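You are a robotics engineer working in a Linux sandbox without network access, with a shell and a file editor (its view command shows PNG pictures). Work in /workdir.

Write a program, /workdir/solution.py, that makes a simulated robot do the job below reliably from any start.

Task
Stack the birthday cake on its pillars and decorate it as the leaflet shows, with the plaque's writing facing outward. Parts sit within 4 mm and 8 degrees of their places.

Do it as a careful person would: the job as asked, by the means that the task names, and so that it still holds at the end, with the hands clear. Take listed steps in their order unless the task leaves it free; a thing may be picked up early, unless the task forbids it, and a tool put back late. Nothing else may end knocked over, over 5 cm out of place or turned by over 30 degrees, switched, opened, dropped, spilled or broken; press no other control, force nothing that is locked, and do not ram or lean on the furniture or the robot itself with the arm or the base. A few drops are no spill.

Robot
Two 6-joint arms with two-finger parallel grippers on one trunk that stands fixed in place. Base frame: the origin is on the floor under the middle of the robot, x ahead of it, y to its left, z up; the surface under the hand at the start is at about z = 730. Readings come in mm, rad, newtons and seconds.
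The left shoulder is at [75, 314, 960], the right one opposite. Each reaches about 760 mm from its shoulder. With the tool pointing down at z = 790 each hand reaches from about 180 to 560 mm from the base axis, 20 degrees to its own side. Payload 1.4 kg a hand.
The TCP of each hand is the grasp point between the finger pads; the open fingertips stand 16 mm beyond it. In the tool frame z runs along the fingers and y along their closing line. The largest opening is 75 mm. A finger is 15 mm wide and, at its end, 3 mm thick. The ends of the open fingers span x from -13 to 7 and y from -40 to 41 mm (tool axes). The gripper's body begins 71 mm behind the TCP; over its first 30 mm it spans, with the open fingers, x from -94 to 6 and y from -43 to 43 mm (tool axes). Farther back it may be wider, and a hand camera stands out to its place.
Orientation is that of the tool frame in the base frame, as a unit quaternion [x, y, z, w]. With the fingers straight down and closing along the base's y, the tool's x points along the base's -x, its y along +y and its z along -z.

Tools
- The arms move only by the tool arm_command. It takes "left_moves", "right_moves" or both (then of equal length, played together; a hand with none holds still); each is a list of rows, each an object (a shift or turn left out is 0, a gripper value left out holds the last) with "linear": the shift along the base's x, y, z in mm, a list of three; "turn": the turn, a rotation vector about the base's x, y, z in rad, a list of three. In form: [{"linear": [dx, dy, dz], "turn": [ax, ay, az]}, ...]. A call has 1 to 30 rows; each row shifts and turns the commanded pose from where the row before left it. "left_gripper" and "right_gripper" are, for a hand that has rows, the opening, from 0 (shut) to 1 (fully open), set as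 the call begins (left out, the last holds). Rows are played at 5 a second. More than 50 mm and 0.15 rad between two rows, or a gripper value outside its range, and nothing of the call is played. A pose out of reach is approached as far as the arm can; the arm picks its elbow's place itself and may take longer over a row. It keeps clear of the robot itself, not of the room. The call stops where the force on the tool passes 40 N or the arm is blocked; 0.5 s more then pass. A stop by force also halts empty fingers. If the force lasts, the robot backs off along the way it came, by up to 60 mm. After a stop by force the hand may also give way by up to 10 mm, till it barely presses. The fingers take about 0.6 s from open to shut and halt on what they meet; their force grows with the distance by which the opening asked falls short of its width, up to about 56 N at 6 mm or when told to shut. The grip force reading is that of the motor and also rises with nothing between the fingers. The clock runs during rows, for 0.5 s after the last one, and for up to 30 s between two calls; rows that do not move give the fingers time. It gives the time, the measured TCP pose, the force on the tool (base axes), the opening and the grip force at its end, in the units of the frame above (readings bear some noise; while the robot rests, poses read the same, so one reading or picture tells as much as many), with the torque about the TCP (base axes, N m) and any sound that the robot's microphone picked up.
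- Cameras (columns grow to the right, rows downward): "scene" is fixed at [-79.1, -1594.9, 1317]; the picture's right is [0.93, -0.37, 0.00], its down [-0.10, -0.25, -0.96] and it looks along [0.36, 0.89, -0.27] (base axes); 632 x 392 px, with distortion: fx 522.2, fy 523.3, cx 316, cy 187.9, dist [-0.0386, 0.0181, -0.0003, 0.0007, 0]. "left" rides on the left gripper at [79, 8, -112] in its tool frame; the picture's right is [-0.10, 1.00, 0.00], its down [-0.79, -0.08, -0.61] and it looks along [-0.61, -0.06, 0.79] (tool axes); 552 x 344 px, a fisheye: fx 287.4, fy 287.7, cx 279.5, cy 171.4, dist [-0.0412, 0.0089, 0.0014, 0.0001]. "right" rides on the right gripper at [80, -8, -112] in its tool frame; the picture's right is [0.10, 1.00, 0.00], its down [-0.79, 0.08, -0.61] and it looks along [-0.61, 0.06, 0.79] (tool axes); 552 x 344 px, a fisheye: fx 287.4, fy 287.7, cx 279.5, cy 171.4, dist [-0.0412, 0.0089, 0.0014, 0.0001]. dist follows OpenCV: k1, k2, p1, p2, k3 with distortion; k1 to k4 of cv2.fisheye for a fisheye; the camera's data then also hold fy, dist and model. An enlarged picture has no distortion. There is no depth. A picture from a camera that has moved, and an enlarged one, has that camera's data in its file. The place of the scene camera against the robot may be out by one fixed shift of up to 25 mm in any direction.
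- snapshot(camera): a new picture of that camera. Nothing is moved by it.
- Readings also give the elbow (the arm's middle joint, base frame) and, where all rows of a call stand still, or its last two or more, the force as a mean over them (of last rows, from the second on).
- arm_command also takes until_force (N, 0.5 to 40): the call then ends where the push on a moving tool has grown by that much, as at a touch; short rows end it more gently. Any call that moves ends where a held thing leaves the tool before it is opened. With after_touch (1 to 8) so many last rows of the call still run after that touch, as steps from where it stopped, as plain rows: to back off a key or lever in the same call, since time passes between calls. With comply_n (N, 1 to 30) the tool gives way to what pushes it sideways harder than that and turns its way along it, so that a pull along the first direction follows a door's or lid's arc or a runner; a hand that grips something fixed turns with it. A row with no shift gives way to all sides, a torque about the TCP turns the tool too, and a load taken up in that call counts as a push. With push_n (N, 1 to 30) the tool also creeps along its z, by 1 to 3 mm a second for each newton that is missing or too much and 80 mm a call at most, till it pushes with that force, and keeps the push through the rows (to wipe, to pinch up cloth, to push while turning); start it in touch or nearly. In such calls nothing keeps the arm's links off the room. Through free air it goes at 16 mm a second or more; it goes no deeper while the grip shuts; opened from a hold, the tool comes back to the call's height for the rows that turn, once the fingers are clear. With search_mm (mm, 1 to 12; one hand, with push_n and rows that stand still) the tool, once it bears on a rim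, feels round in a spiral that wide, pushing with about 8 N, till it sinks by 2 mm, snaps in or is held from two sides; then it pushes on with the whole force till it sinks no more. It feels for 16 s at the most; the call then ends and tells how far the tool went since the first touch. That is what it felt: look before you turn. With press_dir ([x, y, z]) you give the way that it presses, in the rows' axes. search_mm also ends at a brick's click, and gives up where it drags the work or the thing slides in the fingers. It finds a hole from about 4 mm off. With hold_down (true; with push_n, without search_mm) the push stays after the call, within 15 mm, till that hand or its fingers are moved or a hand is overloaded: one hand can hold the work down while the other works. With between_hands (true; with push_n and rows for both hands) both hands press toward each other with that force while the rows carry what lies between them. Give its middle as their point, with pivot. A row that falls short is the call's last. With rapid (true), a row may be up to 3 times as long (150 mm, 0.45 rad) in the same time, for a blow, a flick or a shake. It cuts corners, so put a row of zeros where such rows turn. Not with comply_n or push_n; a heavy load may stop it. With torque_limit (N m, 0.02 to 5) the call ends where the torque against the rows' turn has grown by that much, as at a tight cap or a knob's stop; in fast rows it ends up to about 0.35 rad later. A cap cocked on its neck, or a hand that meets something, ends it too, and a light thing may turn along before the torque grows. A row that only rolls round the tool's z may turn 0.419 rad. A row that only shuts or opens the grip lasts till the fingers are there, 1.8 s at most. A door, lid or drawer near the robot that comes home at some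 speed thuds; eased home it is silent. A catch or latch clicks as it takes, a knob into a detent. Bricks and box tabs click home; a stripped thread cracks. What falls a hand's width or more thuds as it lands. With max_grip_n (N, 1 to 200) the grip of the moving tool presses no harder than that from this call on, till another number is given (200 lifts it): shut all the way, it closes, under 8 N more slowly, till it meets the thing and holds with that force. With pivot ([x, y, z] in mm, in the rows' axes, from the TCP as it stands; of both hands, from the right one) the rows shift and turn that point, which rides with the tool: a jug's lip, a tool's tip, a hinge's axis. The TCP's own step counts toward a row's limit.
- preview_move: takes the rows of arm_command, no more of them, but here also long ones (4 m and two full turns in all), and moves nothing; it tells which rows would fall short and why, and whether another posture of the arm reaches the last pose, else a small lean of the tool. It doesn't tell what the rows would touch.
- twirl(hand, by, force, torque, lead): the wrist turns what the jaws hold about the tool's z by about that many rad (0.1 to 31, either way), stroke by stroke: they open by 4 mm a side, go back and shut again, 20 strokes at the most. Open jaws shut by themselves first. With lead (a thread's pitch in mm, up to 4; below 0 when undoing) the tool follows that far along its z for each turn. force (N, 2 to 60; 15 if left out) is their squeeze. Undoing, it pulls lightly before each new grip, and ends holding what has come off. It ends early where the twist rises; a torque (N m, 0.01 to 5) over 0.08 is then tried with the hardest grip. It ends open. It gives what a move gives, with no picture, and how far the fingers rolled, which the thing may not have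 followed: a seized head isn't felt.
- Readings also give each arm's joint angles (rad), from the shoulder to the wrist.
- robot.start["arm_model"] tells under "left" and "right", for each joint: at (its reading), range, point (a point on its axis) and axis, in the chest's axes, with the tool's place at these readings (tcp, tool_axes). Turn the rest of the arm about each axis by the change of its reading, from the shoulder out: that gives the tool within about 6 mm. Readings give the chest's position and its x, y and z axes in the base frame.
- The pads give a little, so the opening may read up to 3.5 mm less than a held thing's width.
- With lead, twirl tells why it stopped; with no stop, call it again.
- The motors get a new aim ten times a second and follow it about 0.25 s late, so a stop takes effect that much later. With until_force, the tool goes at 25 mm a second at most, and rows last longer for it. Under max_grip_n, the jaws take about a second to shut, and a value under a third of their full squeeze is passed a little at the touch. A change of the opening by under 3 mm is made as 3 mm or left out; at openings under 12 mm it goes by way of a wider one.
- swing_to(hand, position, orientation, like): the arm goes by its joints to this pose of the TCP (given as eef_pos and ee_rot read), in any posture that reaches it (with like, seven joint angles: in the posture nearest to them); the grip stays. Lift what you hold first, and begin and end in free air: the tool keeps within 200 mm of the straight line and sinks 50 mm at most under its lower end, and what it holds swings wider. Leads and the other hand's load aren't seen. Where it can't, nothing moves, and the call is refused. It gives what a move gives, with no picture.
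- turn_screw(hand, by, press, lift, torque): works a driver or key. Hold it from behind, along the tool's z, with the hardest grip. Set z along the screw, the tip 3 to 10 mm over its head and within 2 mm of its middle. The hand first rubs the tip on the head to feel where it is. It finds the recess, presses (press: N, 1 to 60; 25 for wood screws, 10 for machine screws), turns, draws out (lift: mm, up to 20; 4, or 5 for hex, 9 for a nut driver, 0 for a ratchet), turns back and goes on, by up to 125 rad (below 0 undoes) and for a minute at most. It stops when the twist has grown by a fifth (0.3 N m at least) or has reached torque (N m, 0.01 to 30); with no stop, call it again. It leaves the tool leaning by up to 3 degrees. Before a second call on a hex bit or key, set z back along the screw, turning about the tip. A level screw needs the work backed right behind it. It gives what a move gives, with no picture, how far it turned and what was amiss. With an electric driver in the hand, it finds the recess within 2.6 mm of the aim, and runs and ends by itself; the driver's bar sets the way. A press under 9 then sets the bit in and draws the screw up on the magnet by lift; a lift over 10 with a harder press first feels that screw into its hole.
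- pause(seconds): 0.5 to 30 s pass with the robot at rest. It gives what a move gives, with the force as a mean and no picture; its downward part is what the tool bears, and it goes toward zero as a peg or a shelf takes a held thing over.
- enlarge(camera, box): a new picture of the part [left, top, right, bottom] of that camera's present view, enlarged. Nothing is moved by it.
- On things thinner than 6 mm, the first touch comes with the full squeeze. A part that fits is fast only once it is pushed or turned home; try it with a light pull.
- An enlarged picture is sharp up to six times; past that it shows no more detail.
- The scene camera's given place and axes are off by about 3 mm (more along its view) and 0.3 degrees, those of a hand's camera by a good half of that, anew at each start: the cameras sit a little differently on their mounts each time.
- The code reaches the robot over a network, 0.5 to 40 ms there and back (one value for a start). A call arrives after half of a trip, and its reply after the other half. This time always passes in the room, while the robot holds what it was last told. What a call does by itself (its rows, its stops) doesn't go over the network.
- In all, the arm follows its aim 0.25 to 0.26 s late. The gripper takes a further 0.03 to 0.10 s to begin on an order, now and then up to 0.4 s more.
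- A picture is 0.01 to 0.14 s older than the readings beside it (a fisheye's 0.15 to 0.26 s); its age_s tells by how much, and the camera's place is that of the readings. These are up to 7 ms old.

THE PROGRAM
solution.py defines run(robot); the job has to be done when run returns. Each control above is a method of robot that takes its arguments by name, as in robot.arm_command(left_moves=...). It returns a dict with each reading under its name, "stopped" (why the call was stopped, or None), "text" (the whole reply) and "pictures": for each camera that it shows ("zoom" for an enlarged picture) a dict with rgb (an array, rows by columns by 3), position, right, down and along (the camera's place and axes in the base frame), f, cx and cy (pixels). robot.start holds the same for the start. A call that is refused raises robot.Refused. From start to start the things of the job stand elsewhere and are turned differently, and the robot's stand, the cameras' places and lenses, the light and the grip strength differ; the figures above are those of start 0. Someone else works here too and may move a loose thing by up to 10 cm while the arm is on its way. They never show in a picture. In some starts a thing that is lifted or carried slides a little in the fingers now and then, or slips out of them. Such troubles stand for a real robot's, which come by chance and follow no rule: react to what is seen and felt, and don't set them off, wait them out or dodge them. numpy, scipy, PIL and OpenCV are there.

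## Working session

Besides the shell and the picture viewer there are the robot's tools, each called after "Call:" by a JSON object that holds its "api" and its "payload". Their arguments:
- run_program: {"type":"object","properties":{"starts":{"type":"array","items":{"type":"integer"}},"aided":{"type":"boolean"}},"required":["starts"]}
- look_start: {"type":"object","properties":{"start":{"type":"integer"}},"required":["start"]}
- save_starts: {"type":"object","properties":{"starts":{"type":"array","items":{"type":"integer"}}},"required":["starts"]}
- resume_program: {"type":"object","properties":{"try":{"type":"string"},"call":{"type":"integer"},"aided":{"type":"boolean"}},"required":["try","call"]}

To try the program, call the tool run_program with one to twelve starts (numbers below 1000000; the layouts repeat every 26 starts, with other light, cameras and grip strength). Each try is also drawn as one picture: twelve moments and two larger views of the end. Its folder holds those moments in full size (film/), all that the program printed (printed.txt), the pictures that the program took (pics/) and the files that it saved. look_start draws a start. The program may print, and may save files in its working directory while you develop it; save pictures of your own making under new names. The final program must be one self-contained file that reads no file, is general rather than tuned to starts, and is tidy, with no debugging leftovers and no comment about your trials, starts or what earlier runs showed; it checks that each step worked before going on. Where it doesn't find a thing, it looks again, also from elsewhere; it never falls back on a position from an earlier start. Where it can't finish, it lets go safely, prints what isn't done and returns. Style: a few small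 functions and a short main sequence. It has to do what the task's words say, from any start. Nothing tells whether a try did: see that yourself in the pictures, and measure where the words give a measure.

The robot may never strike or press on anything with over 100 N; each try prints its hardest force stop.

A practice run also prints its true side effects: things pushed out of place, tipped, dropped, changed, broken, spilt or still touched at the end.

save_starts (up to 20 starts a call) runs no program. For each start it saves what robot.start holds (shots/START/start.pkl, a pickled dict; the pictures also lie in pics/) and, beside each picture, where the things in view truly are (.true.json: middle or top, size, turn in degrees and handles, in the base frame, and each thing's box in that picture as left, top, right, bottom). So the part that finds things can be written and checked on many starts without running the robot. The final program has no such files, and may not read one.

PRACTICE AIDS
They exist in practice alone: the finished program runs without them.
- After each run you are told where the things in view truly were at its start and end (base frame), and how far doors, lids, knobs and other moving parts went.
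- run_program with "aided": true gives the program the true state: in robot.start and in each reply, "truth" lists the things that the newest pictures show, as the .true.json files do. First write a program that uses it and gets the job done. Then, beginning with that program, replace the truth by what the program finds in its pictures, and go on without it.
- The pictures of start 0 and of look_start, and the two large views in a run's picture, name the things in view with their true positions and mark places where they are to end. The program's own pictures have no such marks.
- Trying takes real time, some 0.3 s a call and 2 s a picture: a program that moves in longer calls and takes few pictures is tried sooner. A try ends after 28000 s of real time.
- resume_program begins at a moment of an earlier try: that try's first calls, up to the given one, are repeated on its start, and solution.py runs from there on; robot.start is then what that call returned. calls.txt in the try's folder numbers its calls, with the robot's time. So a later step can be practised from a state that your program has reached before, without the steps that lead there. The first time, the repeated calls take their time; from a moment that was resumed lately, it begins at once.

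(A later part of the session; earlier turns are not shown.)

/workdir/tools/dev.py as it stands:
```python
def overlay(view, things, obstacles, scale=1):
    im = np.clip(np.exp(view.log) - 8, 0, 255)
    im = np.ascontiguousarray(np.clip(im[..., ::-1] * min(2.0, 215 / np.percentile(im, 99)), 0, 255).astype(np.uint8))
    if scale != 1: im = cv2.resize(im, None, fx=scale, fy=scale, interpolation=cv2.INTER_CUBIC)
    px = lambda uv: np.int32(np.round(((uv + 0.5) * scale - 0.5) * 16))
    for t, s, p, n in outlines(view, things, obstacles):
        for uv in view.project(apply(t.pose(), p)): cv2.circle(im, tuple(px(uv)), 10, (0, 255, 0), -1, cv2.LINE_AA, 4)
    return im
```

```bash
cd /workdir && ls runs | tail -8; grep -v '^$' runs/044_start70/printed.txt | sed -n '/STEP the crown/,$p' | cut -c1-260 | head -120
```

```text
043_start65
043_start70
043_start72
043_start76
044_start57
044_start70
044_start76
044_start8
STEP the crown
  choose crown [ 10.4  30.   11.7 -55.8]
[174][175] fit 0.76[176] fit 0.77  grasp err [-0.1  0.1 -0.5] width 28.4 cam [ 0.8 -2.7 -0.9]
[177][177][177][177][177][177][177]  refit [85. 76. 66. 74. 42. 74.] [-0.7 -0.3 -0.6 -0.3  2.7  0.2]
[178] fits 0.64 1.0   hover [-1.9 -0.7] 6.3 -> [ 0.1 -0.1] 5.6
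   in [-0.4  0.3 -5.7][  0.2   1.9 -13.7][179] fits 0.71 1.0 seen [  0.2   0.3 -14.2] [-0.5 -0.5]   down [-0.4  0.7  0.3]   pushed [-1.2  1.7 -2.4] [-0.1  0.3 -4.1]
[180]  left 0.71 [0.  0.  0.2] [-0. -0. -0.]
MARK the_crown 1418.2
STEP candle 1
  choose candle [ 10.5  30.   18.6 -27.2]
[181][182] fit 0.78[183] fit 0.82  grasp err [-1.1 -0.1 -0.9] width 6.7 cam [ 0.8 -2.7 -0.9]
[184][184][184][184][184][184][184]  refit [93. 82. 84. 81. 54. 65.] [ 0.3 -0.9 -1.2  0.2  6.2 -0.3]
[185] fits 0.87 0.99   hover [0.8 0.5] 8.7 -> [ 0.4 -0.2] 7.7
   in [ 0.2 -0.5 -0.4][ 0.4 -0.9 -2.1] shaken [-2.6  1.1 -6.7][186] fits 0.69 0.99 seen [-2.3  1.4 -6.1] [-0.6  0.5]   down [-1.3  1.4  3.6]   pushed [-2.2  1.1  1.4] [ 0.8 -0.5 -6.6]
[187]  left 0.71 [ 0.1 -0.1  2.6] [ 0.4  0.5 -0. ]
MARK candle_1 1481.3
STEP candle 2
  choose candle [ 11.6  30.   12.1 -52.3]
[188][189] fit 0.77[190] fit 0.82  grasp err [0.6 0.  1.1] width 6.4 cam [ 0.8 -2.7 -0.9]
[191][191][191][191][191][191][191]  refit [92. 85. 78. 81. 51. 65.] [-0.2 -1.1 -1.9  0.2  5.4 -0.4]
[192] fits 0.86 0.99   hover [-1.2  1.2] 7.8 -> [-0.7  0.7] 7.3
   in [-0.9  0.6 -0.7][ -0.6   2.4 -12. ][193] fits 0.72 0.99 seen [ -2.4   1.7 -11.1] [ 0.5 -0. ]   down [-1.6  1.1 -1.2]   pushed [-1.5  1.5  2.2] [ 0.1 -0.2 -5.3]
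[194]  left 0.74 [ 0.1 -0.   2.4] [0.1 0.2 0. ]
MARK candle_2 1546.7
STEP candle 3
  choose candle [ 11.4  30.    5.8 -46.3]
[195][196] fit 0.79[197] fit 0.82  grasp err [0.6 0.4 0.7] width 6.7 cam [ 0.8 -2.6 -0.9]
[198][198][198][198][198][198][198]  refit [92. 86. 86. 69. 48. 63.] [ 1.  -1.2 -0.8  0.5  5.6 -0.5]
[199] fits 0.85 0.98   hover [0.2 0.6] 11.4 -> [-0.2  0.3] 9.9
   in [-1.1  1.  -2.9][ -1.5   0.9 -13.8][200] fits 0.7 0.98 seen [ -1.8   1.7 -14.2] [ 1.2 -1.1]   down [-1.8  1.   3.7]   pushed [-1.8  1.3 -6.9] [-0.4  0.9 -2.9]
[201]  left 0.78 [ 0.1 -0.1  2.3] [0.2 0.2 0. ]
MARK candle_3 1612.0
STEP candle 4
  choose candle [ 11.9  30.   -8.8 -50.7]
[202][203] fit 0.76[204] fit 0.78  grasp err [ 1.5 -0.2  2. ] width 6.7 cam [ 0.8 -2.6 -0.9]
[205][205][205][205][205][205][205]  refit [76. 67. 66. 54. 44. 60.] [-0.8 -0.8 -1.8 -0.2  3.1  0.1]
[206] fits 0.67 0.98   hover [-1.7 -0.7] 8.8 -> [-1.7 -0.8] 8.1
   in [-0.1 -0.7 -0.4][-0.  -1.3 -2.6] shaken [-0.1 -1.7 -3.2][207] fits 0.74 0.9 seen [-0.2 -2.8  2.2] [-1.4  0.8]TROUBLE Trouble('the candle does not find its hole')
  choose candle [ 11.9  34.1 -50.7 -50.7]
[208][208][208][208][208][208][208]  refit [64. 54. 48. 43. 30. 28.] [ 0.3 -0.  -1.4 -0.   2.1 -0.2]
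[209] fits 0.63 0.98   hover [-1.9  0.2] 10.8 -> [-0.6 -0.4] 8.8
   in [ 1.  -0.9  0.5][ 1.5 -1.3 -2.1] shaken [ 0.2 -1.7 -2.4][210] fits 0.71 0.91 seen [ 2.3 -2.3  2.5] [-1.8  1.4]TROUBLE Trouble('the candle does not find its hole')
  choose candle [ 11.9  36.4 -50.6 -50.6]
[211][211][211][211][211][211][211]  refit [70. 59. 58. 60. 35. 30.] [ 0.1 -0.3 -0.4  0.1 -0.1 -0.5]
[212] fits 0.66 0.98   hover [-0.1  0.7] 8.7 -> [-0.5  0.6] 7.9
   in [ 0.8 -0.4  1.8][ 1.5 -0.8 -1.8] shaken [ 1.8 -0.3 -2.3][213] fits 0.7 0.92 seen [ 2.3 -1.8  2.8] [-1.6  1.6]TROUBLE Trouble('the candle does not find its hole')
  choose candle [ 11.9  36.  -50.7 -50.7]
[214][214][214][214][214][214][214]  refit [78. 64. 61. 42. 41. 48.] [-0.1  0.3 -0.6 -0.  -0.3 -0.2]
[215] fits 0.7 0.98   hover [-0.1  1.1] 6.8 -> [-0.8  0.5] 7.2
   in [0.4 0.3 1.3][ 1.5 -0.4 -0.1] shaken [ 1.  -0.3 -0.7][216] fits 0.71 0.9 seen [ 1.7 -1.3  3.4] [-2.   1.3]TROUBLE Trouble('the candle does not find its hole')
  choose candle [ 11.9  35.6 -50.7 -50.7]
[217][217][217][217][217][217][217]  refit [74. 60. 56. 43. 33. 39.] [ 0.1 -0.1 -0.2  0.2  0.1 -0.5]
[218] fits 0.7 0.98   hover [ 0.3 -0.3] 9.4 -> [ 0.3 -0.3] 9.4
   in [ 0.4 -0.9  0.6][ 1.3 -1.1 -1.1] shaken [ 0.9 -1.  -2.5][219] fits 0.72 0.91 seen [ 2.3 -1.8  2.9] [-1.6  1.3]TROUBLE Trouble('the candle does not find its hole')
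  choose candle [ 11.9  35.7 -50.6 -50.6]
[220][220][220][220][220][220][220]  refit [71. 58. 52. 44. 39. 39.] [ 0.  -0.3 -0.2  0.2 -0.3 -0.6]
[221] fits 0.75 0.98   hover [0.6 1. ] 7.2 -> [-0.2  0.4] 7.8
   in [ 1.1 -0.5  3.5][ 1.3 -1.4  0. ] shaken [ 2.3 -0.2 -0.8][222] fits 0.73 0.89 seen [ 2.1 -1.   3.4] [-1.8  1.5]TROUBLE Trouble('the candle does not find its hole')
  choose candle [ 11.9  35.7 -50.7 -50.7]
[223][223][223][223][223][223][223]  refit [72. 58. 46. 54. 34. 53.] [ 0.2  0.1 -0.3  0.2  0.2 -0.4]
[224] fits 0.74 0.98   hover [0.4 1.4] 7.6 -> [ 0.5 -0.6] 7.7
   in [ 0.5 -1.2  0.5][ 0.5 -1.  -1.8] shaken [ 0.7 -0.8 -2.3][225] fits 0.73 0.91 seen [ 1.9 -2.   3.2] [-2.1  2.1]TROUBLE Trouble('the candle does not find its hole')
Not done: candle 4: the candle does not find its hole
  choose candle [11.9 35.5 -8.9 -8.9]
[226][226][226][226][226][226][226]  refit [96. 84. 79. 81. 44. 61.] [-0.4  0.4  0.2 -0.3  1.8 -0.9]
[227] fits 0.86 0.97   hover [-0.6  3.6] 10.6 -> [-0.7  0.4] 9.7
[228] fits 0.86 1.0   hover [-1.5 -1.7] 8.9 -> [0.  0.2] 9.4
[229] fits 0.88 1.0   hover [-0.2 -0.4] 9.3 -> [-0.1 -0.3] 9.3
   in [ 1.  -0.5  1.7][ 2.4 -1.4  0.4] shaken [ 3.4 -1.2  0.4][230] fits 0.86 0.97 seen [ 4.4 -0.9  2.2] [-1.   0.6]TROUBLE Trouble('the candle does not find its hole')
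  choose candle [11.9 38.  -8.9 -8.9]
[231][231][231][231][231][231][231]  refit [97. 86. 76. 76. 42. 54.] [-0.1 -0.2 -0.   0.1  0.5 -0. ]
[232] fits 0.82 0.94   hover [-1.9  1.2] 10.5 -> [ 0.5 -0.2] 9.9
[233] fits 0.87 1.0   hover [-0.5 -0.9] 9.3 -> [-0.3  0.1] 9.5
   in [0.7 0.5 1.2][ 1.8 -1.  -0.1] shaken [ 3.1 -0.9 -0.1][234] fits 0.87 0.95 seen [ 4.6 -1.   1.8] [-1.3  0.6]TROUBLE Trouble('the candle does not find its hole')
  choose candle [11.9 38.  -9.1 -9.1]
[235][235][235][235][235][235][235]  refit [95. 83. 74. 80. 54. 68.] [-0.4 -0.  -0.2 -0.6  0.6 -0.5]
[236] fits 0.83 0.98   hover [-0.1  0.2] 9.4 -> [-0.1  0.2] 9.4
   in [0.9 0.6 1.4][ 1.3  1.  -0.4] shaken [ 0.7  1.  -0.9][237] fits 0.86 0.98 seen [ 0.6  0.  -0. ] [ 0.6 -0.2]TROUBLE Trouble('the candle does not find its hole')
MARK candle_4 1891.5
STEP candle 5
  choose candle [ 11.5  30.   -0.4 -75.5]
[238][239] fit 0.81[240] fit 0.83  grasp err [ 0.8 -0.4  0.8] width 6.7 cam [ 0.7 -2.6 -0.9]
[241][241][241][241][241][241][241]  refit [67. 54. 48. 20. 37. 23.] [-0.4 -1.8 -2.4  1.1  4.6 -1. ]
[242] fits 0.6 0.98   hover [-2.3 -0.9] 10.2 -> [-1.  -0.5] 8.7
   in [-1.2 -1.5 -0.3][-0.8 -1.7 -2.5] shaken [-1.3 -3.3 -2.7][243] fits 0.7 0.87 seen [ 1.1 -3.8  1.9] [-1.   1.1]TROUBLE Trouble('the candle does not find its hole')
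  choose candle [ 11.4  36.2 -75.3 -75.3]
[244][244][244][244][244][244][244]  refit [73. 63. 67. 22. 42. 35.] [ 0.4 -0.  -0.7  0.3  0.9 -0.3]
[245] fits 0.71 0.98   hover [-0.4  1. ] 8.6 -> [-0.4  1. ] 8.6
   in [-0.6  0.3 -1. ][-0.  -1.6 -2.4] shaken [-0.6 -1.5 -2.9][246] fits 0.73 0.86 seen [ 1.1 -2.8  2.3] [-1.3  1.8]TROUBLE Trouble('the candle does not find its hole')
  choose candle [ 11.4  37.  -75.2 -75.2]
[247][247][247][247][247][247][247]  refit [77. 67. 65. 59. 36. 29.] [ 0.4 -0.1 -1.2  0.1  0.3 -0.3]
[248] fits 0.72 0.99   hover [0.9 2.1] 9.1 -> [0.4 0.2] 7.7
   in [ 1.1 -0.2  0.9][-0.2 -1.1 -2.5] shaken [ 0.3 -0.7 -3.1][249] fits 0.76 0.86 seen [ 1.3 -2.1  2.6] [-1.4  2.4]TROUBLE Trouble('the candle does not find its hole')
  choose candle [ 11.4  36.7 -75.3 -75.3]
[250][250][250][250][250][250][250]  refit [86. 74. 70. 48. 28. 38.] [ 0.1  0.1  0.1 -0.3  0.5 -0.5]
[251] fits 0.73 0.98   hover [0.  0.7] 8.1 -> [0.  0.7] 8.1
   in [-0.   0.3 -0.3][ 0.2 -0.8 -3.1] shaken [ 0.3 -0.4 -3.6][252] fits 0.73 0.87 seen [ 1.  -2.   2.4] [-1.4  2. ]TROUBLE Trouble('the candle does not find its hole')
  choose candle [ 11.4  36.5 -75.3 -75.3]
[253][253][253][253][253][253][253]  refit [74. 63. 58. 51. 41. 36.] [ 0.4  0.3 -0.3 -0.2  0.7 -0.3]
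[254] fits 0.7 0.98   hover [-0.8  0.8] 7.2 -> [-0.2 -0. ] 7.2
   in [ 0.  -0.3 -0.5][ 0.7 -1.  -2.8] shaken [-0.1 -1.3 -3.2][255] fits 0.82 0.81 seen [ 1.5 -2.8  2.2] [-1.4  2.1]TROUBLE Trouble('the candle does not find its hole')
  choose candle [ 11.4  36.6 -75.2 -75.2]
[256][256][256][256][256][256][256]  refit [67. 59. 53. 32. 40. 49.] [ 0.3 -0.1 -0.6  0.2  0.  -0.4]
[257] fits 0.79 0.99   hover [2.4 1.2] 8.8 -> [0.3 0.4] 8.6
   in [ 0.4 -0.5  0.5][ 0.3 -1.1 -2.7] shaken [ 0.3 -1.  -3.1][258] fits 0.74 0.88 seen [ 1.1 -2.3  2.6] [-1.2  2.1]TROUBLE Trouble('the candle does not find its hole')
  choose candle [ 11.4  36.4 -75.4 -75.4]
[259][259][259][259][259][259][259]  refit [73. 60. 57. 34. 35. 26.] [ 0.1  0.  -0.4  0.2  0.3 -0.3]
[260] fits 0.72 0.98   hover [0.  0.7] 8.6 -> [0.  0.7] 8.6
   in [-0.4 -0.4  2.3][ 0.1 -0.7 -1.8] shaken [-0.1 -0.9 -2.6][261] fits 0.7 0.87 seen [ 0.3 -2.1  2.9] [-0.8  2.1]TROUBLE Trouble('the candle does not find its hole')
Not done: candle 5: the candle does not find its hole
  choose candle [11.9 36.3 -0.5 -0.5]
[262][262][262][262][262][262][262]  refit [94. 79. 82. 64. 28. 42.] [ 0.1  1.4  0.  -0.6  1.7  0.3]
[263] fits 0.8 1.0   hover [-3.  -0.4] 9.2 -> [-1.5  0.3] 8.2
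   in [2.5 0.5 2.7][7.4 0.3 1.2] shaken [ 8.4 -0.3  1. ][264] fits 0.77 1.0 seen [7.3 0.4 1.1] [1.4 0. ]TROUBLE Trouble('the candle does not find its hole')
  choose candle [11.9 41.5 -0.3 -0.3]
[265][265][265][265][265][265][265]  refit [89. 74. 78. 74. 58. 63.] [ 0.4 -0.1  0.   0.1  2.6 -0.3]
[266] fits 0.79 1.0   hover [-0.6 -0.3] 9.2 -> [0.1 0. ] 8.9
   in [-0.8 -0.1 -2.1][ -1.3  -0.2 -13. ][267] fits 0.7 0.92 seen [ -1.    0.1 -11.4] [-0.1  0.1]   down [-0.3  0.1  2.3]   pushed [-0.7  0.8  1.3] [ 1.2 -0.2 -6.7]
[268]  left 0.85 [0.1 0.1 1.7] [ 0.3 -0.   0. ]
MARK candle_5 2146.3
```

```bash
cd /workdir && cat tools/shot.py tools/offb.py; cat /tmp/ed.py; grep -v '^$' runs/044_start57/printed.txt | sed -n '/STEP the crown/,$p' | cut -c1-260 | head -70
```

```text
# offline access to the logged pictures: b,view,things=shot('037_start29',5)
exec(open('tools/offb.py').read())
_keep=(track,View.take); exec(open('tools/log.py').read()); track,View.take=_keep
np.set_printoptions(precision=2,suppress=True,linewidth=200)
_cache={}
def shots(run):
    if run not in _cache: _cache[run]=pickle.load(open(f'runs/{run}/shots.pkl','rb'))
    return _cache[run][1]
def shot(run,n,post=False):
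    s=shots(run)[n]; b=_rebuild(Stub(None),_cache[run][0],s['prior']); v=View.__new__(View)
    v.arm=getattr(b,s['side']); v.f,v.c,v.dist,v.on_tool=s['f'],s['c'],s['dist'],s['on_tool']
    v.rgb=cv2.imdecode(s['image'],1); v.log=np.log(cv2.GaussianBlur(v.rgb.astype(np.float32),(0,0),0.8)+8)
    if post and 'x' in s: b.belief.x=s['x'].copy()
    A=_all(b); return b,v,[A[k] for k in s.get('things',[])]
import pickle,time,sys,glob,json
exec(''.join(open(f).read() for f in sorted(glob.glob('src/[1-8]_*.py'))+['tools/dev.py']))
sys.path.insert(0,'tools'); from mont import mont
np.set_printoptions(precision=2,suppress=True,linewidth=200)
class Stub:
    Refused=KeyError
    def __init__(s,start): s.start=start
    def swing_to(s,**k): return s.start
def layout(s):
    """bench with the true layout"""
    d=pickle.load(open(f'shots/{s}/start.pkl','rb')); b=Bench(Stub(d)); th={}
    for c in ('scene','right','left'):
        for t in json.load(open(f'shots/{s}/pics/000_{c}.true.json'))['things']: th[t['name']]=t
    def put(thing,name,z,local=(0,0,0)):
        t=th[name]; R=rot(UP*np.radians(t['yaw']+90)); thing.put(None,frame(np.r_[t['centre'][:2],z]-R@local,R),[0]*6); b.found.add(thing)
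    put(b.cake,'large cake tier',820); put(b.stand,'small cake tier',785); put(b.tray,'gold crown',761.5,(0,-52,0))
    return b

class Fake:
    """ideal robot for dry runs"""
    Refused=KeyError
    def __init__(s,start): s.start=start; s.time=0; s.calls=0
    def swing_to(s,**k): raise KeyError
    def snapshot(s,**k): return {}
    enlarge=pause=snapshot
def dry(s):
    """bench whose arms go exactly where they are told"""
    global look,recognise,View,drive,confirm
    b=layout(s); b.log=[]
    def send(arm,commands,**o):
        for c in commands:
            b.log.append((arm,np.array(c)))
        arm.command=arm.q=np.array(commands[-1]); arm.robot.time+=len(commands)*0.2+0.5
        g=o.get(arm.side+'_gripper')
        if g is not None:
            arm.width=75*g; arm.body[0].base,arm.body[1].base=frame([0,arm.width/2,0]),frame([0,-arm.width/2,0])
    def drive(plans,**o):
        for arm,c in plans.items(): send(arm,c,**o)
    for a in (b.left,b.right): a.play=np.full(6,1e-9); a.robot=Fake(a.robot.start); a.STIFFNESS=np.full(6,1e12)
    look=lambda bench,arm,things,*a,**k:{t:1.0 for t in things}
    View=lambda *a,**k:None
    truth={t:t.pose() for t in (b.cake,b.stand,b.tray,b.block)}
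    def recognise(bench,view,root,*a,**k):
        if root not in seen: root.put(None,truth[root],[0]*6); seen.add(root)
        return True
    seen=set(); confirm=lambda *a:True
    return b

def decorate(b):
    seats=PILLAR_SEATS+[PLAQUE_SEAT]
    for t,s in zip(b.pillars+[b.plaque],seats): t.put(b.cake,frame(s),[0]*6)
    for c in ('pink','yellow'):
        for t,s in zip([t for t in b.things if t.name==c+' rose'],ROSE_SEATS[c]): t.put(b.cake,frame(s),[0]*6)
def sub(f,a,b):
    s=open(f).read(); assert s.count(a)==1,(f,a,s.count(a)); open(f,'w').write(s.replace(a,b))
STEP the crown
  choose crown [ 10.1  30.   -4.8 -54.3]
[163][164] fit 0.85[165] fit 0.84  grasp err [ 0.7 -0.6 -0.2] width 28.8 cam [-1.8 -2.1 -1.3]
[166][166][166][166][166][166][166]  refit [84. 71. 72. 82. 36. 80.] [-0.2 -0.6  0.   0.4  3.  -0.3]
[167] fits 0.7 0.99   hover [0.9 0.4] 7.5 -> [0.3 0.2] 7.0
   in [ 0.7  0.4 -2.3][ -1.7   0.6 -13.6][168] fits 0.78 0.99 seen [  0.1  -0.6 -14.6] [-0.2  0.7]   down [-0.  -0.3 -3.7]   pushed [ 0.5  0.7 -2.6] [-0.3  0.3 -4.1]
[169]  left 0.61 [0.  0.1 0.3] [-0.1  0.   0. ]
MARK the_crown 1342.5
STEP candle 1
  choose candle [  8.5  30.  -11.2 -24.9]
[170][171] fit 0.76[172] fit 0.8  grasp err [ 0.8 -0.4  0.7] width 6.5 cam [-1.8 -2.1 -1.3]
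[173][173][173][173][173][173][173]  refit [92. 85. 84. 77. 80. 63.] [-0.8 -0.1 -1.6 -0.6  4.4  0.5]
[174] fits 0.87 0.99   hover [1.1 1.8] 6.9 -> [0.1 0.3] 6.9
   in [ 0.6  0.5 -0.2][ -2.1   1.1 -14.1][175] fits 0.62 0.95 seen [ -1.3   0.8 -14.2] [ 0.9 -0.8]   down [-0.9  0.8  2.9]   pushed [-1.   0.6  1. ] [ 0.2 -0.1 -5.2]
[176]  left 0.74 [0.1 0.1 3. ] [0. 1. 0.]
MARK candle_1 1404.6
STEP candle 2
  choose candle [ 10.7  30.    1.6 -50.2]
[177][178] fit 0.78[179] fit 0.82  grasp err [-0.3  0.   1. ] width 6.8 cam [-1.8 -2.1 -1.3]
[180][180][180][180][180][180][180]  refit [88. 84. 82. 65. 52. 65.] [ 0.5 -0.8 -1.1  0.1  6.3 -0.4]
[181] fits 0.81 0.99   hover [-1.1  1.6] 7.8 -> [ 0.5 -0.1] 8.3
   in [ 0.   0.1 -1.9][ -0.7   1.4 -12.5][182] fits 0.7 0.97 seen [ -0.8   0.5 -12.1] [0.2 0.9]   down [-2.2 -1.1  2.6]   pushed [-0.2  1.   1.1] [ 0.2 -0.3 -5.5]
[183]  left 0.73 [0.1 0.1 2.5] [-0.4  0.4  0. ]
MARK candle_2 1466.5
STEP candle 3
  choose candle [ 11.   30.   -4.3 -29.1]
[184][185] fit 0.77[186] fit 0.8  grasp err [ 0.  -0.1 -0. ] width 6.8 cam [-1.8 -2.1 -1.3]
[187][187][187][187][187][187][187]  refit [97. 85. 84. 76. 50. 62.] [-1.3 -0.1 -2.  -0.3  4.7  0.1]
[188] fits 0.87 0.98   hover [1.1 2.6] 8.8 -> [ 2.  -1.4] 8.7
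[189] fits 0.83 0.97   hover [ 1.3 -2.4] 9.2 -> [-0.3 -0.7] 7.9
[190] fits 0.86 0.98   hover [-1.4 -1.3] 7.8 -> [ 0.3 -0.2] 8.3
   in [-0.2 -1.   2.1][-1.5 -1.1 -2.6] shaken [-3.6  0.9 -7.4][191] fits 0.66 0.98 seen [-1.9  1.7 -7.3] [-0.5  1.2]   down [-1.1  0.5  4.2]   pushed [-2.8 -0.6 -2.4] [ 0.2  0.2 -4.8]
[192]  left 0.73 [ 0.1 -0.   2. ] [ 0.3  0.4 -0. ]
MARK candle_3 1542.0
STEP candle 4
  choose candle [ 11.9  30.    7.4 -48.7]
[193][194] fit 0.78[195] fit 0.8  grasp err [ 0.4 -0.2  0.2] width 6.5 cam [-1.8 -2.1 -1.3]
[196][196][196][196][196][196][196]  refit [61. 58. 57. 45. 36. 55.] [ 0.2 -0.3 -0.   0.   2.5 -0.1]
[197] fits 0.68 0.97   hover [-0.7  3. ] 6.7 -> [ 1.3 -0.2] 7.8
[198] fits 0.62 0.98   hover [ 1.6 -0.3] 8.4 -> [ 1.1 -0.1] 8.0
   in [ 0.9 -0.6 -1.3][ -0.2   0.8 -13.5][199] fits 0.67 0.96 seen [ -0.2   0.4 -13.5] [ 0.3 -0. ]   down [-0.6 -0.2 -1.2]   pushed [-0.1  3.  -5.6] [-0.3  0.  -3.6]
[200]  left 0.63 [0.1 0.1 2.2] [-0.5  0.3  0. ]
MARK candle_4 1606.5
STEP candle 5
  choose candle [ 11.4  30.  -10.  -73.6]
[201][202] fit 0.78[203] fit 0.8  grasp err [ 0.9 -0.8  1.9] width 6.5 cam [-1.8 -2.1 -1.3]
[204][204][204][204][204][204][204]  refit [63. 61. 59. 25. 43. 17.] [-0.2 -0.5 -0.7 -0.3  4.2  0.3]
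[205] fits 0.69 0.98   hover [-0.1  1.4] 7.8 -> [0.1 0.5] 7.9
   in [ 0.2  0.2 -1.8][ -0.6   0.4 -11.8][206] fits 0.71 0.94 seen [  0.1  -0.4 -11. ] [-0.9  0.9]   down [-0.5 -0.6 -0.8]   pushed [-1.6 -0.2 -0.5] [ 0.1  0.1 -4.7]
[207]  left 0.71 [0.1 0.1 1.6] [ 0.2  0.3 -0. ]
MARK candle_5 1671.5
STEP candle 6
  choose candle [ 11.5  30.   13.  -38.1]
[208][209] fit 0.76[210] fit 0.79  grasp err [-0.4 -0.2  0.2] width 6.8 cam [-1.8 -2.1 -1.3]
[211][211][211][211][211][211][211]  refit [76. 67. 51. 64. 46. 47.] [-0.6 -1.  -2.   0.9  1.8 -0.7]
[212] fits 0.75 0.97   hover [-0.   1.9] 6.5 -> [ 0.5 -0.3] 6.5
   in [ 0.6  0.6 -2.8][ -1.2   0.7 -14.1][213] fits 0.76 0.98 seen [ -0.6   0.9 -14.4] [ 0.  -0.6]   down [0.3 1.9 0.6]   pushed [-2.   1.4 -3.9] [-0.   0.  -4.1]
[214]  left 0.75 [0.1 0.2 1.6] [-0.1 -0.   0.1]
MARK candle_6 1734.4
STEP putting the stand back
[215][215][216][217][218]   shove (30, 0) [  3.2 -43.3   0. ] [ 0.7 -3.  -4.1] [ 531.9 -188.9] -3
[219]   shove (30, 0) [  3.2 -42.7   0. ] [ 0.6 -3.1 -5.4] [ 535.3 -232.8] -3
[220]   shove (30, 0) [ -1.  -36.9   0. ] [ 0.1 -4.  -3.7] [ 535.1 -270.8] -2
[221]   shove (30, 0) [-0.1 -3.5  0. ] [-0.5 -3.5 -1.8] [ 534.2 -278.3] -2
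[222]   shove (30, 0) [0.8 0.8 0. ] [-0.6 -2.9 -1.7] [ 533.9 -281.7] -2
MARK putting_the_stand_back 1794.6
END
```

```bash
cd /workdir && for r in 043_start65 043_start70 043_start72 043_start76 044_start57 044_start70 044_start76 044_start8; do echo == $r; grep -v '^$' runs/$r/printed.txt | sed -n '/STEP the plaque/,/MARK the_plaque/p' | grep -E 'in \[|hover|refit|TROUBLE' | cut -c1-230; done; cat runs/044_start57/printed.txt | grep -v '^$' | sed -n '/STEP pillar 1/,/MARK pink_rose_2/p' | cut -c1-230
```

```text
== 043_start65
== 043_start70
== 043_start72
== 043_start76
== 044_start57
[114][114][114][114][114][114][114]  refit [83. 71. 71. 41. 45. 54.] [-2.   0.2 -2.  -0.4 -2.1  0.6]
[115] fits 0.73 0.81   hover [0.1 4.3] 7.5 -> [-0.5  0.3] 8.2
[116] fits 0.73 0.92   hover [-0.5  0.6] 7.5 -> [-0.5  0.3] 7.6
   in [-0.4 -0.  -1.7][ 1.1 -1.  -9.2][117] fits 0.65 0.93 seen [  1.8  -0.4 -10.7] [1.5 0.4]   down [ 0.6 -0.2 -1.2]   pushed [ 0.1 -0.7 -1.5] [-0.3 -0.2 -3.1]
== 044_start70
TROUBLE Unreachable('there is no way to bring the plaque to its place')
[125][125][125][125][125][125][125]  refit [89. 74. 74. 77. 46. 52.] [-2.2  0.6 -1.4 -0.2 -2.8  0.3]
[126] fits 0.85 0.81   hover [-1.8  4. ] 7.0 -> [-0.1  0.3] 8.1
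[127] fits 0.78 0.51   hover [ 0.6 -0.1] 7.8 -> [ 0.6 -0.1] 7.8
   in [ 0.2 -0.4 -1.5][ -0.5  -1.  -10.3][128] fits 0.52 0.9 seen [  0.6  -1.  -10.8] [-0.3  0.1]   down [ 0.3 -0.4 -1.3]   pushed [-0.5 -1.1 -3.1] [-0.7 -0.3 -3. ]
== 044_start76
[137][137][137][137][137][137][137]  refit [85. 73. 67. 73. 66. 59.] [-1.6  0.2 -1.1 -0.8 -2.7  0.6]
[138] fits 0.74 0.92   hover [-0.9  3. ] 4.4 -> [-0.2  0.2] 4.8
[139] fits 0.74 0.92   hover [-0.3  0.7] 4.6 -> [0.2 0.4] 4.8
   in [-0.2  0.1 -1.7][ 0.5 -0.3 -9.6][140] fits 1.0 0 seen [-0.1 -0.  -9.8] [ 0.7 -0.3]   down [-0.9  0.5 -2.3]   pushed [-0.3  0.9 -0.3] [-0.  -0.2 -4.2]
== 044_start8
[115][115][115][115][115][115][115]  refit [85. 72. 71. 70. 61. 58.] [-1.   0.6 -1.1 -0.6 -1.2  1. ]
[116] fits 0.72 0.8   hover [-0.7  1.7] 6.0 -> [-0.4  0.4] 6.3
   in [-1.3 -0.  -1.8][-1.1  0.8 -6. ] shaken [-1.   0.3 -5.5][117] fits 0.75 0.79 seen [ 0.2 -0.1 -2. ] [ 0.5 -0.7]TROUBLE Trouble('the plaque does not find its hole')
[118][118][118][118][118][118][118]  refit [85. 73. 63. 76. 62. 60.] [ 0.   0.1  0.1 -0.  -0.6 -0.2]
[119] fits 0.74 0.81   hover [-1.7  0.7] 7.0 -> [ 0.2 -0.2] 7.5
   in [-0.4 -0.4 -1.3][ 0.6  0.6 -9.4][120] fits 0.68 0.8 seen [  0.9  -0.5 -10.8] [2.6 0.6]   down [ 1.4  0.1 -0.4]   pushed [ 0.5 -0.5 -0.9] [-0.2 -0.1 -4.3]
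STEP pillar 1
  choose pillar [  9.5  35.  -28.   23.5]
[5][6] fit 0.69[7] fit 0.75  grasp err [ 0.4 -0.6  1.6] width 22.3 cam [-3.4  1.5  2. ]
[8][8][8][8][8][8][8]  refit [80. 69. 50. 60. 31. 31.] [-0.9  0.  -0.2  0.2  2.7 -0.1]
[9] fits 0.59 0.95   hover [-0.2  3.1] 1.7 -> [1.3 0.6] 2.3
[10] fits 0.61 0.92   hover [1.7 0. ] 2.6 -> [-0.6 -0.1] 3.0
   in [-1.4 -0.4 -2.7][ -3.3  -2.1 -18.7][11] fits 0.7 0.94 seen [ -0.3   0.1 -18.2] [-2.  -0.8]   down [-1.6 -0.4 -1.3]   pushed [-1.6 -0.5 -3.3] [-0.5 -0.3 -3.7]
[12]  left 0.6 [-0.  0. -1.] [ 0.1 -1.2 -0. ]
MARK pillar_1 116.2
STEP drawing the cake nearer by pillar 1
  choose pillar [10.3 35.  27.9 27.9]
[13][14] fit 0.61[15] fit 0.79  grasp err [-0.4 -0.3 -1.8] width 22.0 cam [-3.5  1.4  1.8]
[16]   drag [-75.   5.   0.] [-70.8   1.9  -0. ] [-7.4  0.4  0. ] [534. -44. -19.] [536.8 -42.2] -15
[17]  left 0.6 [ 0.  -0.  -0.5] [ 0.5 -1.4 -0. ]
MARK drawing_the_cake_nearer_by_pillar_1 152.6
STEP pillar 2
  choose pillar [ 10.1  35.  -33.5  33.4]
[18][19] fit 0.79[20] fit 0.92  grasp err [-0.3  0.  -0.7] width 22.9 cam [-3.5  1.4  1.8]
[21][21][21][21][21][21][21]  refit [69. 56. 50. 52. 27. 34.] [ 0.2 -0.2  0.7 -0.2  2.7  0.4]
[22] fits 0.62 1.0   hover [-2.1  1.5] 5.3 -> [-1.  -0.2] 4.7
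   in [-1.7  1.1 -0.6][ -4.   -2.7 -18.4][23] fits 0.61 0.97 seen [ -0.9  -0.5 -17.8] [-2.1 -0.9]   down [-2.2 -0.8 -1.3]   pushed [-2.4 -0.7 -1.5] [ 0.2  0.1 -5.1]
[24]  left 0.72 [-0.1 -0.1 -0.3] [ 0.4 -1.5 -0.1]
MARK pillar_2 217.2
STEP drawing the cake nearer by pillar 2
  choose pillar [ 9.5 35.  38.7 38.7]
[25][26] fit 0.68[27] fit 0.84  grasp err [ 0.2 -0.   2.6] width 22.6 cam [-3.5  1.4  1.8]
[28]   drag [-85.   0.   0.] [-70.2   0.5  -0. ] [-6.8 -0.2 -0.8] [484. -37.   2.] [488.8 -36.8] -2
[29]   drag [-25.   0.   0.] [-24.5   0.3  -0. ] [-7.2 -0.5 -0.1] [468. -34.   3.] [467.  -34.5] 1
[30]  left 0.68 [ 0.  -0.1 -0.2] [ 0.4 -1.9 -0. ]
MARK drawing_the_cake_nearer_by_pillar_2 258.7
STEP pillar 3
  choose pillar [  7.3  25.  -24.5  30.2]
[31][32] fit 0.75[33] fit 0.79  grasp err [ 0.3 -0.2  1.1] width 21.7 cam [-3.5  1.4  1.8]
[34][34][34][34][34][34][34]  refit [71. 58. 36. 36. 35. 33.] [-0.4  0.1  0.4 -0.  -0.1  0.2]
[35] fits 0.55 1.0   hover [-2.1  1.9] 4.5 -> [-0.9 -0.3] 5.2
[36] fits 0.56 1.0   hover [-0.8 -1.2] 4.5 -> [0.2 0.1] 5.0
   in [-1.2 -0.2 -4.3][ -4.2  -1.7 -17.1][37] fits 0.68 0.98 seen [ -1.8   0.8 -17.7] [-1.  -1.3]   down [-2.8  1.7 -4.3]   pushed [-2.1 -0.8 -1.8] [ 0.2  0.  -5.1]
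[38]  left 0.66 [ 0.1 -0.   0.7] [ 0.  -2.7 -0. ]
MARK pillar_3 325.8
STEP drawing the cake nearer by pillar 3
  choose pillar [ 9.8 30.  23.7 23.7]
[39][40] fit 0.6[41] fit 0.56  grasp err [-0.4 -0.   1.5] width 22.9 cam [-3.5  1.4  1.7]
[42]   drag [-120.    5.    0.] [-68.9   2.1  -0. ] [-7.8 -0.2  0.7] [400. -32.   2.] [406.  -31.9] 4
[43]   drag [-55.   0.   0.] [-57.7   0.3  -0. ] [-8.1 -0.7  1. ] [348. -33.   5.] [349.8 -33.5] 7
[44]  left 0.7 [ 0. -0.  0.] [ 0.6 -1.6  0. ]
  choose pillar [11.9 25.  50.4 50.4]
[45][46] fit 0.69[47] fit 0.78  grasp err [-0.8  0.3  0.7] width 22.6 cam [-3.5  1.4  1.7]
[48]   drag [ 5. 20.  0.] [-1.   5.4  0. ] [ 2.4  8.3 -1.8] [350. -29.   6.] [350.5 -30.6] 7
[49]   drag [10. 15.  0.] [3.1 2.5 0. ] [ 5.3  8.1 -3.6] [353. -29.   6.] [352.2 -28.7] 6
[50]   drag [ 5. 15.  0.] [-0.7  1.3  0. ] [ 3.3  9.2 -2.2] [352. -27.   6.] [351.4 -28.1] 6
[51]   drag [ 5. 15.  0.] [-0.1  1.1  0. ] [ 3.5  9.7 -2.3] [351. -27.   6.] [351.1 -27.5] 6
[52]   drag [ 5. 15.  0.] [ 6.7 18.9  0. ] [2.4 7.8 0.3] [355. -11.   2.] [353.7 -12.7] 3
[53]  left 0.64 [0.2 0.  0.9] [ 0.4 -2.9 -0. ]
MARK drawing_the_cake_nearer_by_pillar_3 412.9
STEP pink rose 1
  choose pink rose [  8.7  25.    1.8 -48.7]
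[54][55] fit 0.93[56] fit 0.87  grasp err [ 0.8 -0.2  0.6] width 30.4 cam [-1.7 -2.1 -1.3]
[57][57][57][57][57][57][57]  refit [106.  93.  95.  67.  78.  66.] [ 0.7 -0.2 -0.6  0.   0.5 -0.1]
[58] fits 0.96 1.0   hover [-1.4 -0.3] 9.9 -> [-0.4  0.9] 9.4
   in [-0.6  0.7 -0.3][ -1.2   1.  -19.2][59] fits 0.96 0 seen [ -1.9   2.2 -21.4] [ 0.5 -1. ]   down [-1.7  1.9 -2.4]   pushed [-2.1  1.5 -3.7] [-0.3  0.4 -3.5]
[60]  left 0.95 [-0.  -0.1 -0.9] [ 1.3 -0.7 -0. ]
MARK pink_rose_1 487.0
STEP pink rose 2
  choose pink rose [  8.8  25.   15.4 -34.1]
[61][62] fit 0.94[63] fit 0.94  grasp err [ 0.1 -0.2  0.6] width 29.8 cam [-1.8 -2.2 -1.1]
[64][64][64][64][64][64][64]  refit [103.  93.  89.  92.  75.  58.] [-0.6  0.1 -0.2 -0.1  1.   0.1]
[65] fits 0.94 0.98   hover [ 0.1 -1.1] 7.3 -> [ 0.5 -0.5] 7.6
   in [ 0.1  0.4 -3.1][  0.    0.9 -11.9][66] fits 0.93 0.97 seen [ -0.5  -0.7 -13.1] [0.1 0. ]   down [-0.1  0.4 -2.5]   pushed [-1.1  0.2 -1.7] [-0.2  0.2 -4.3]
[67]  left 0.99 [-0.  -0.1 -0.8] [ 0.9 -0.  -0. ]
MARK pink_rose_2 544.3
```

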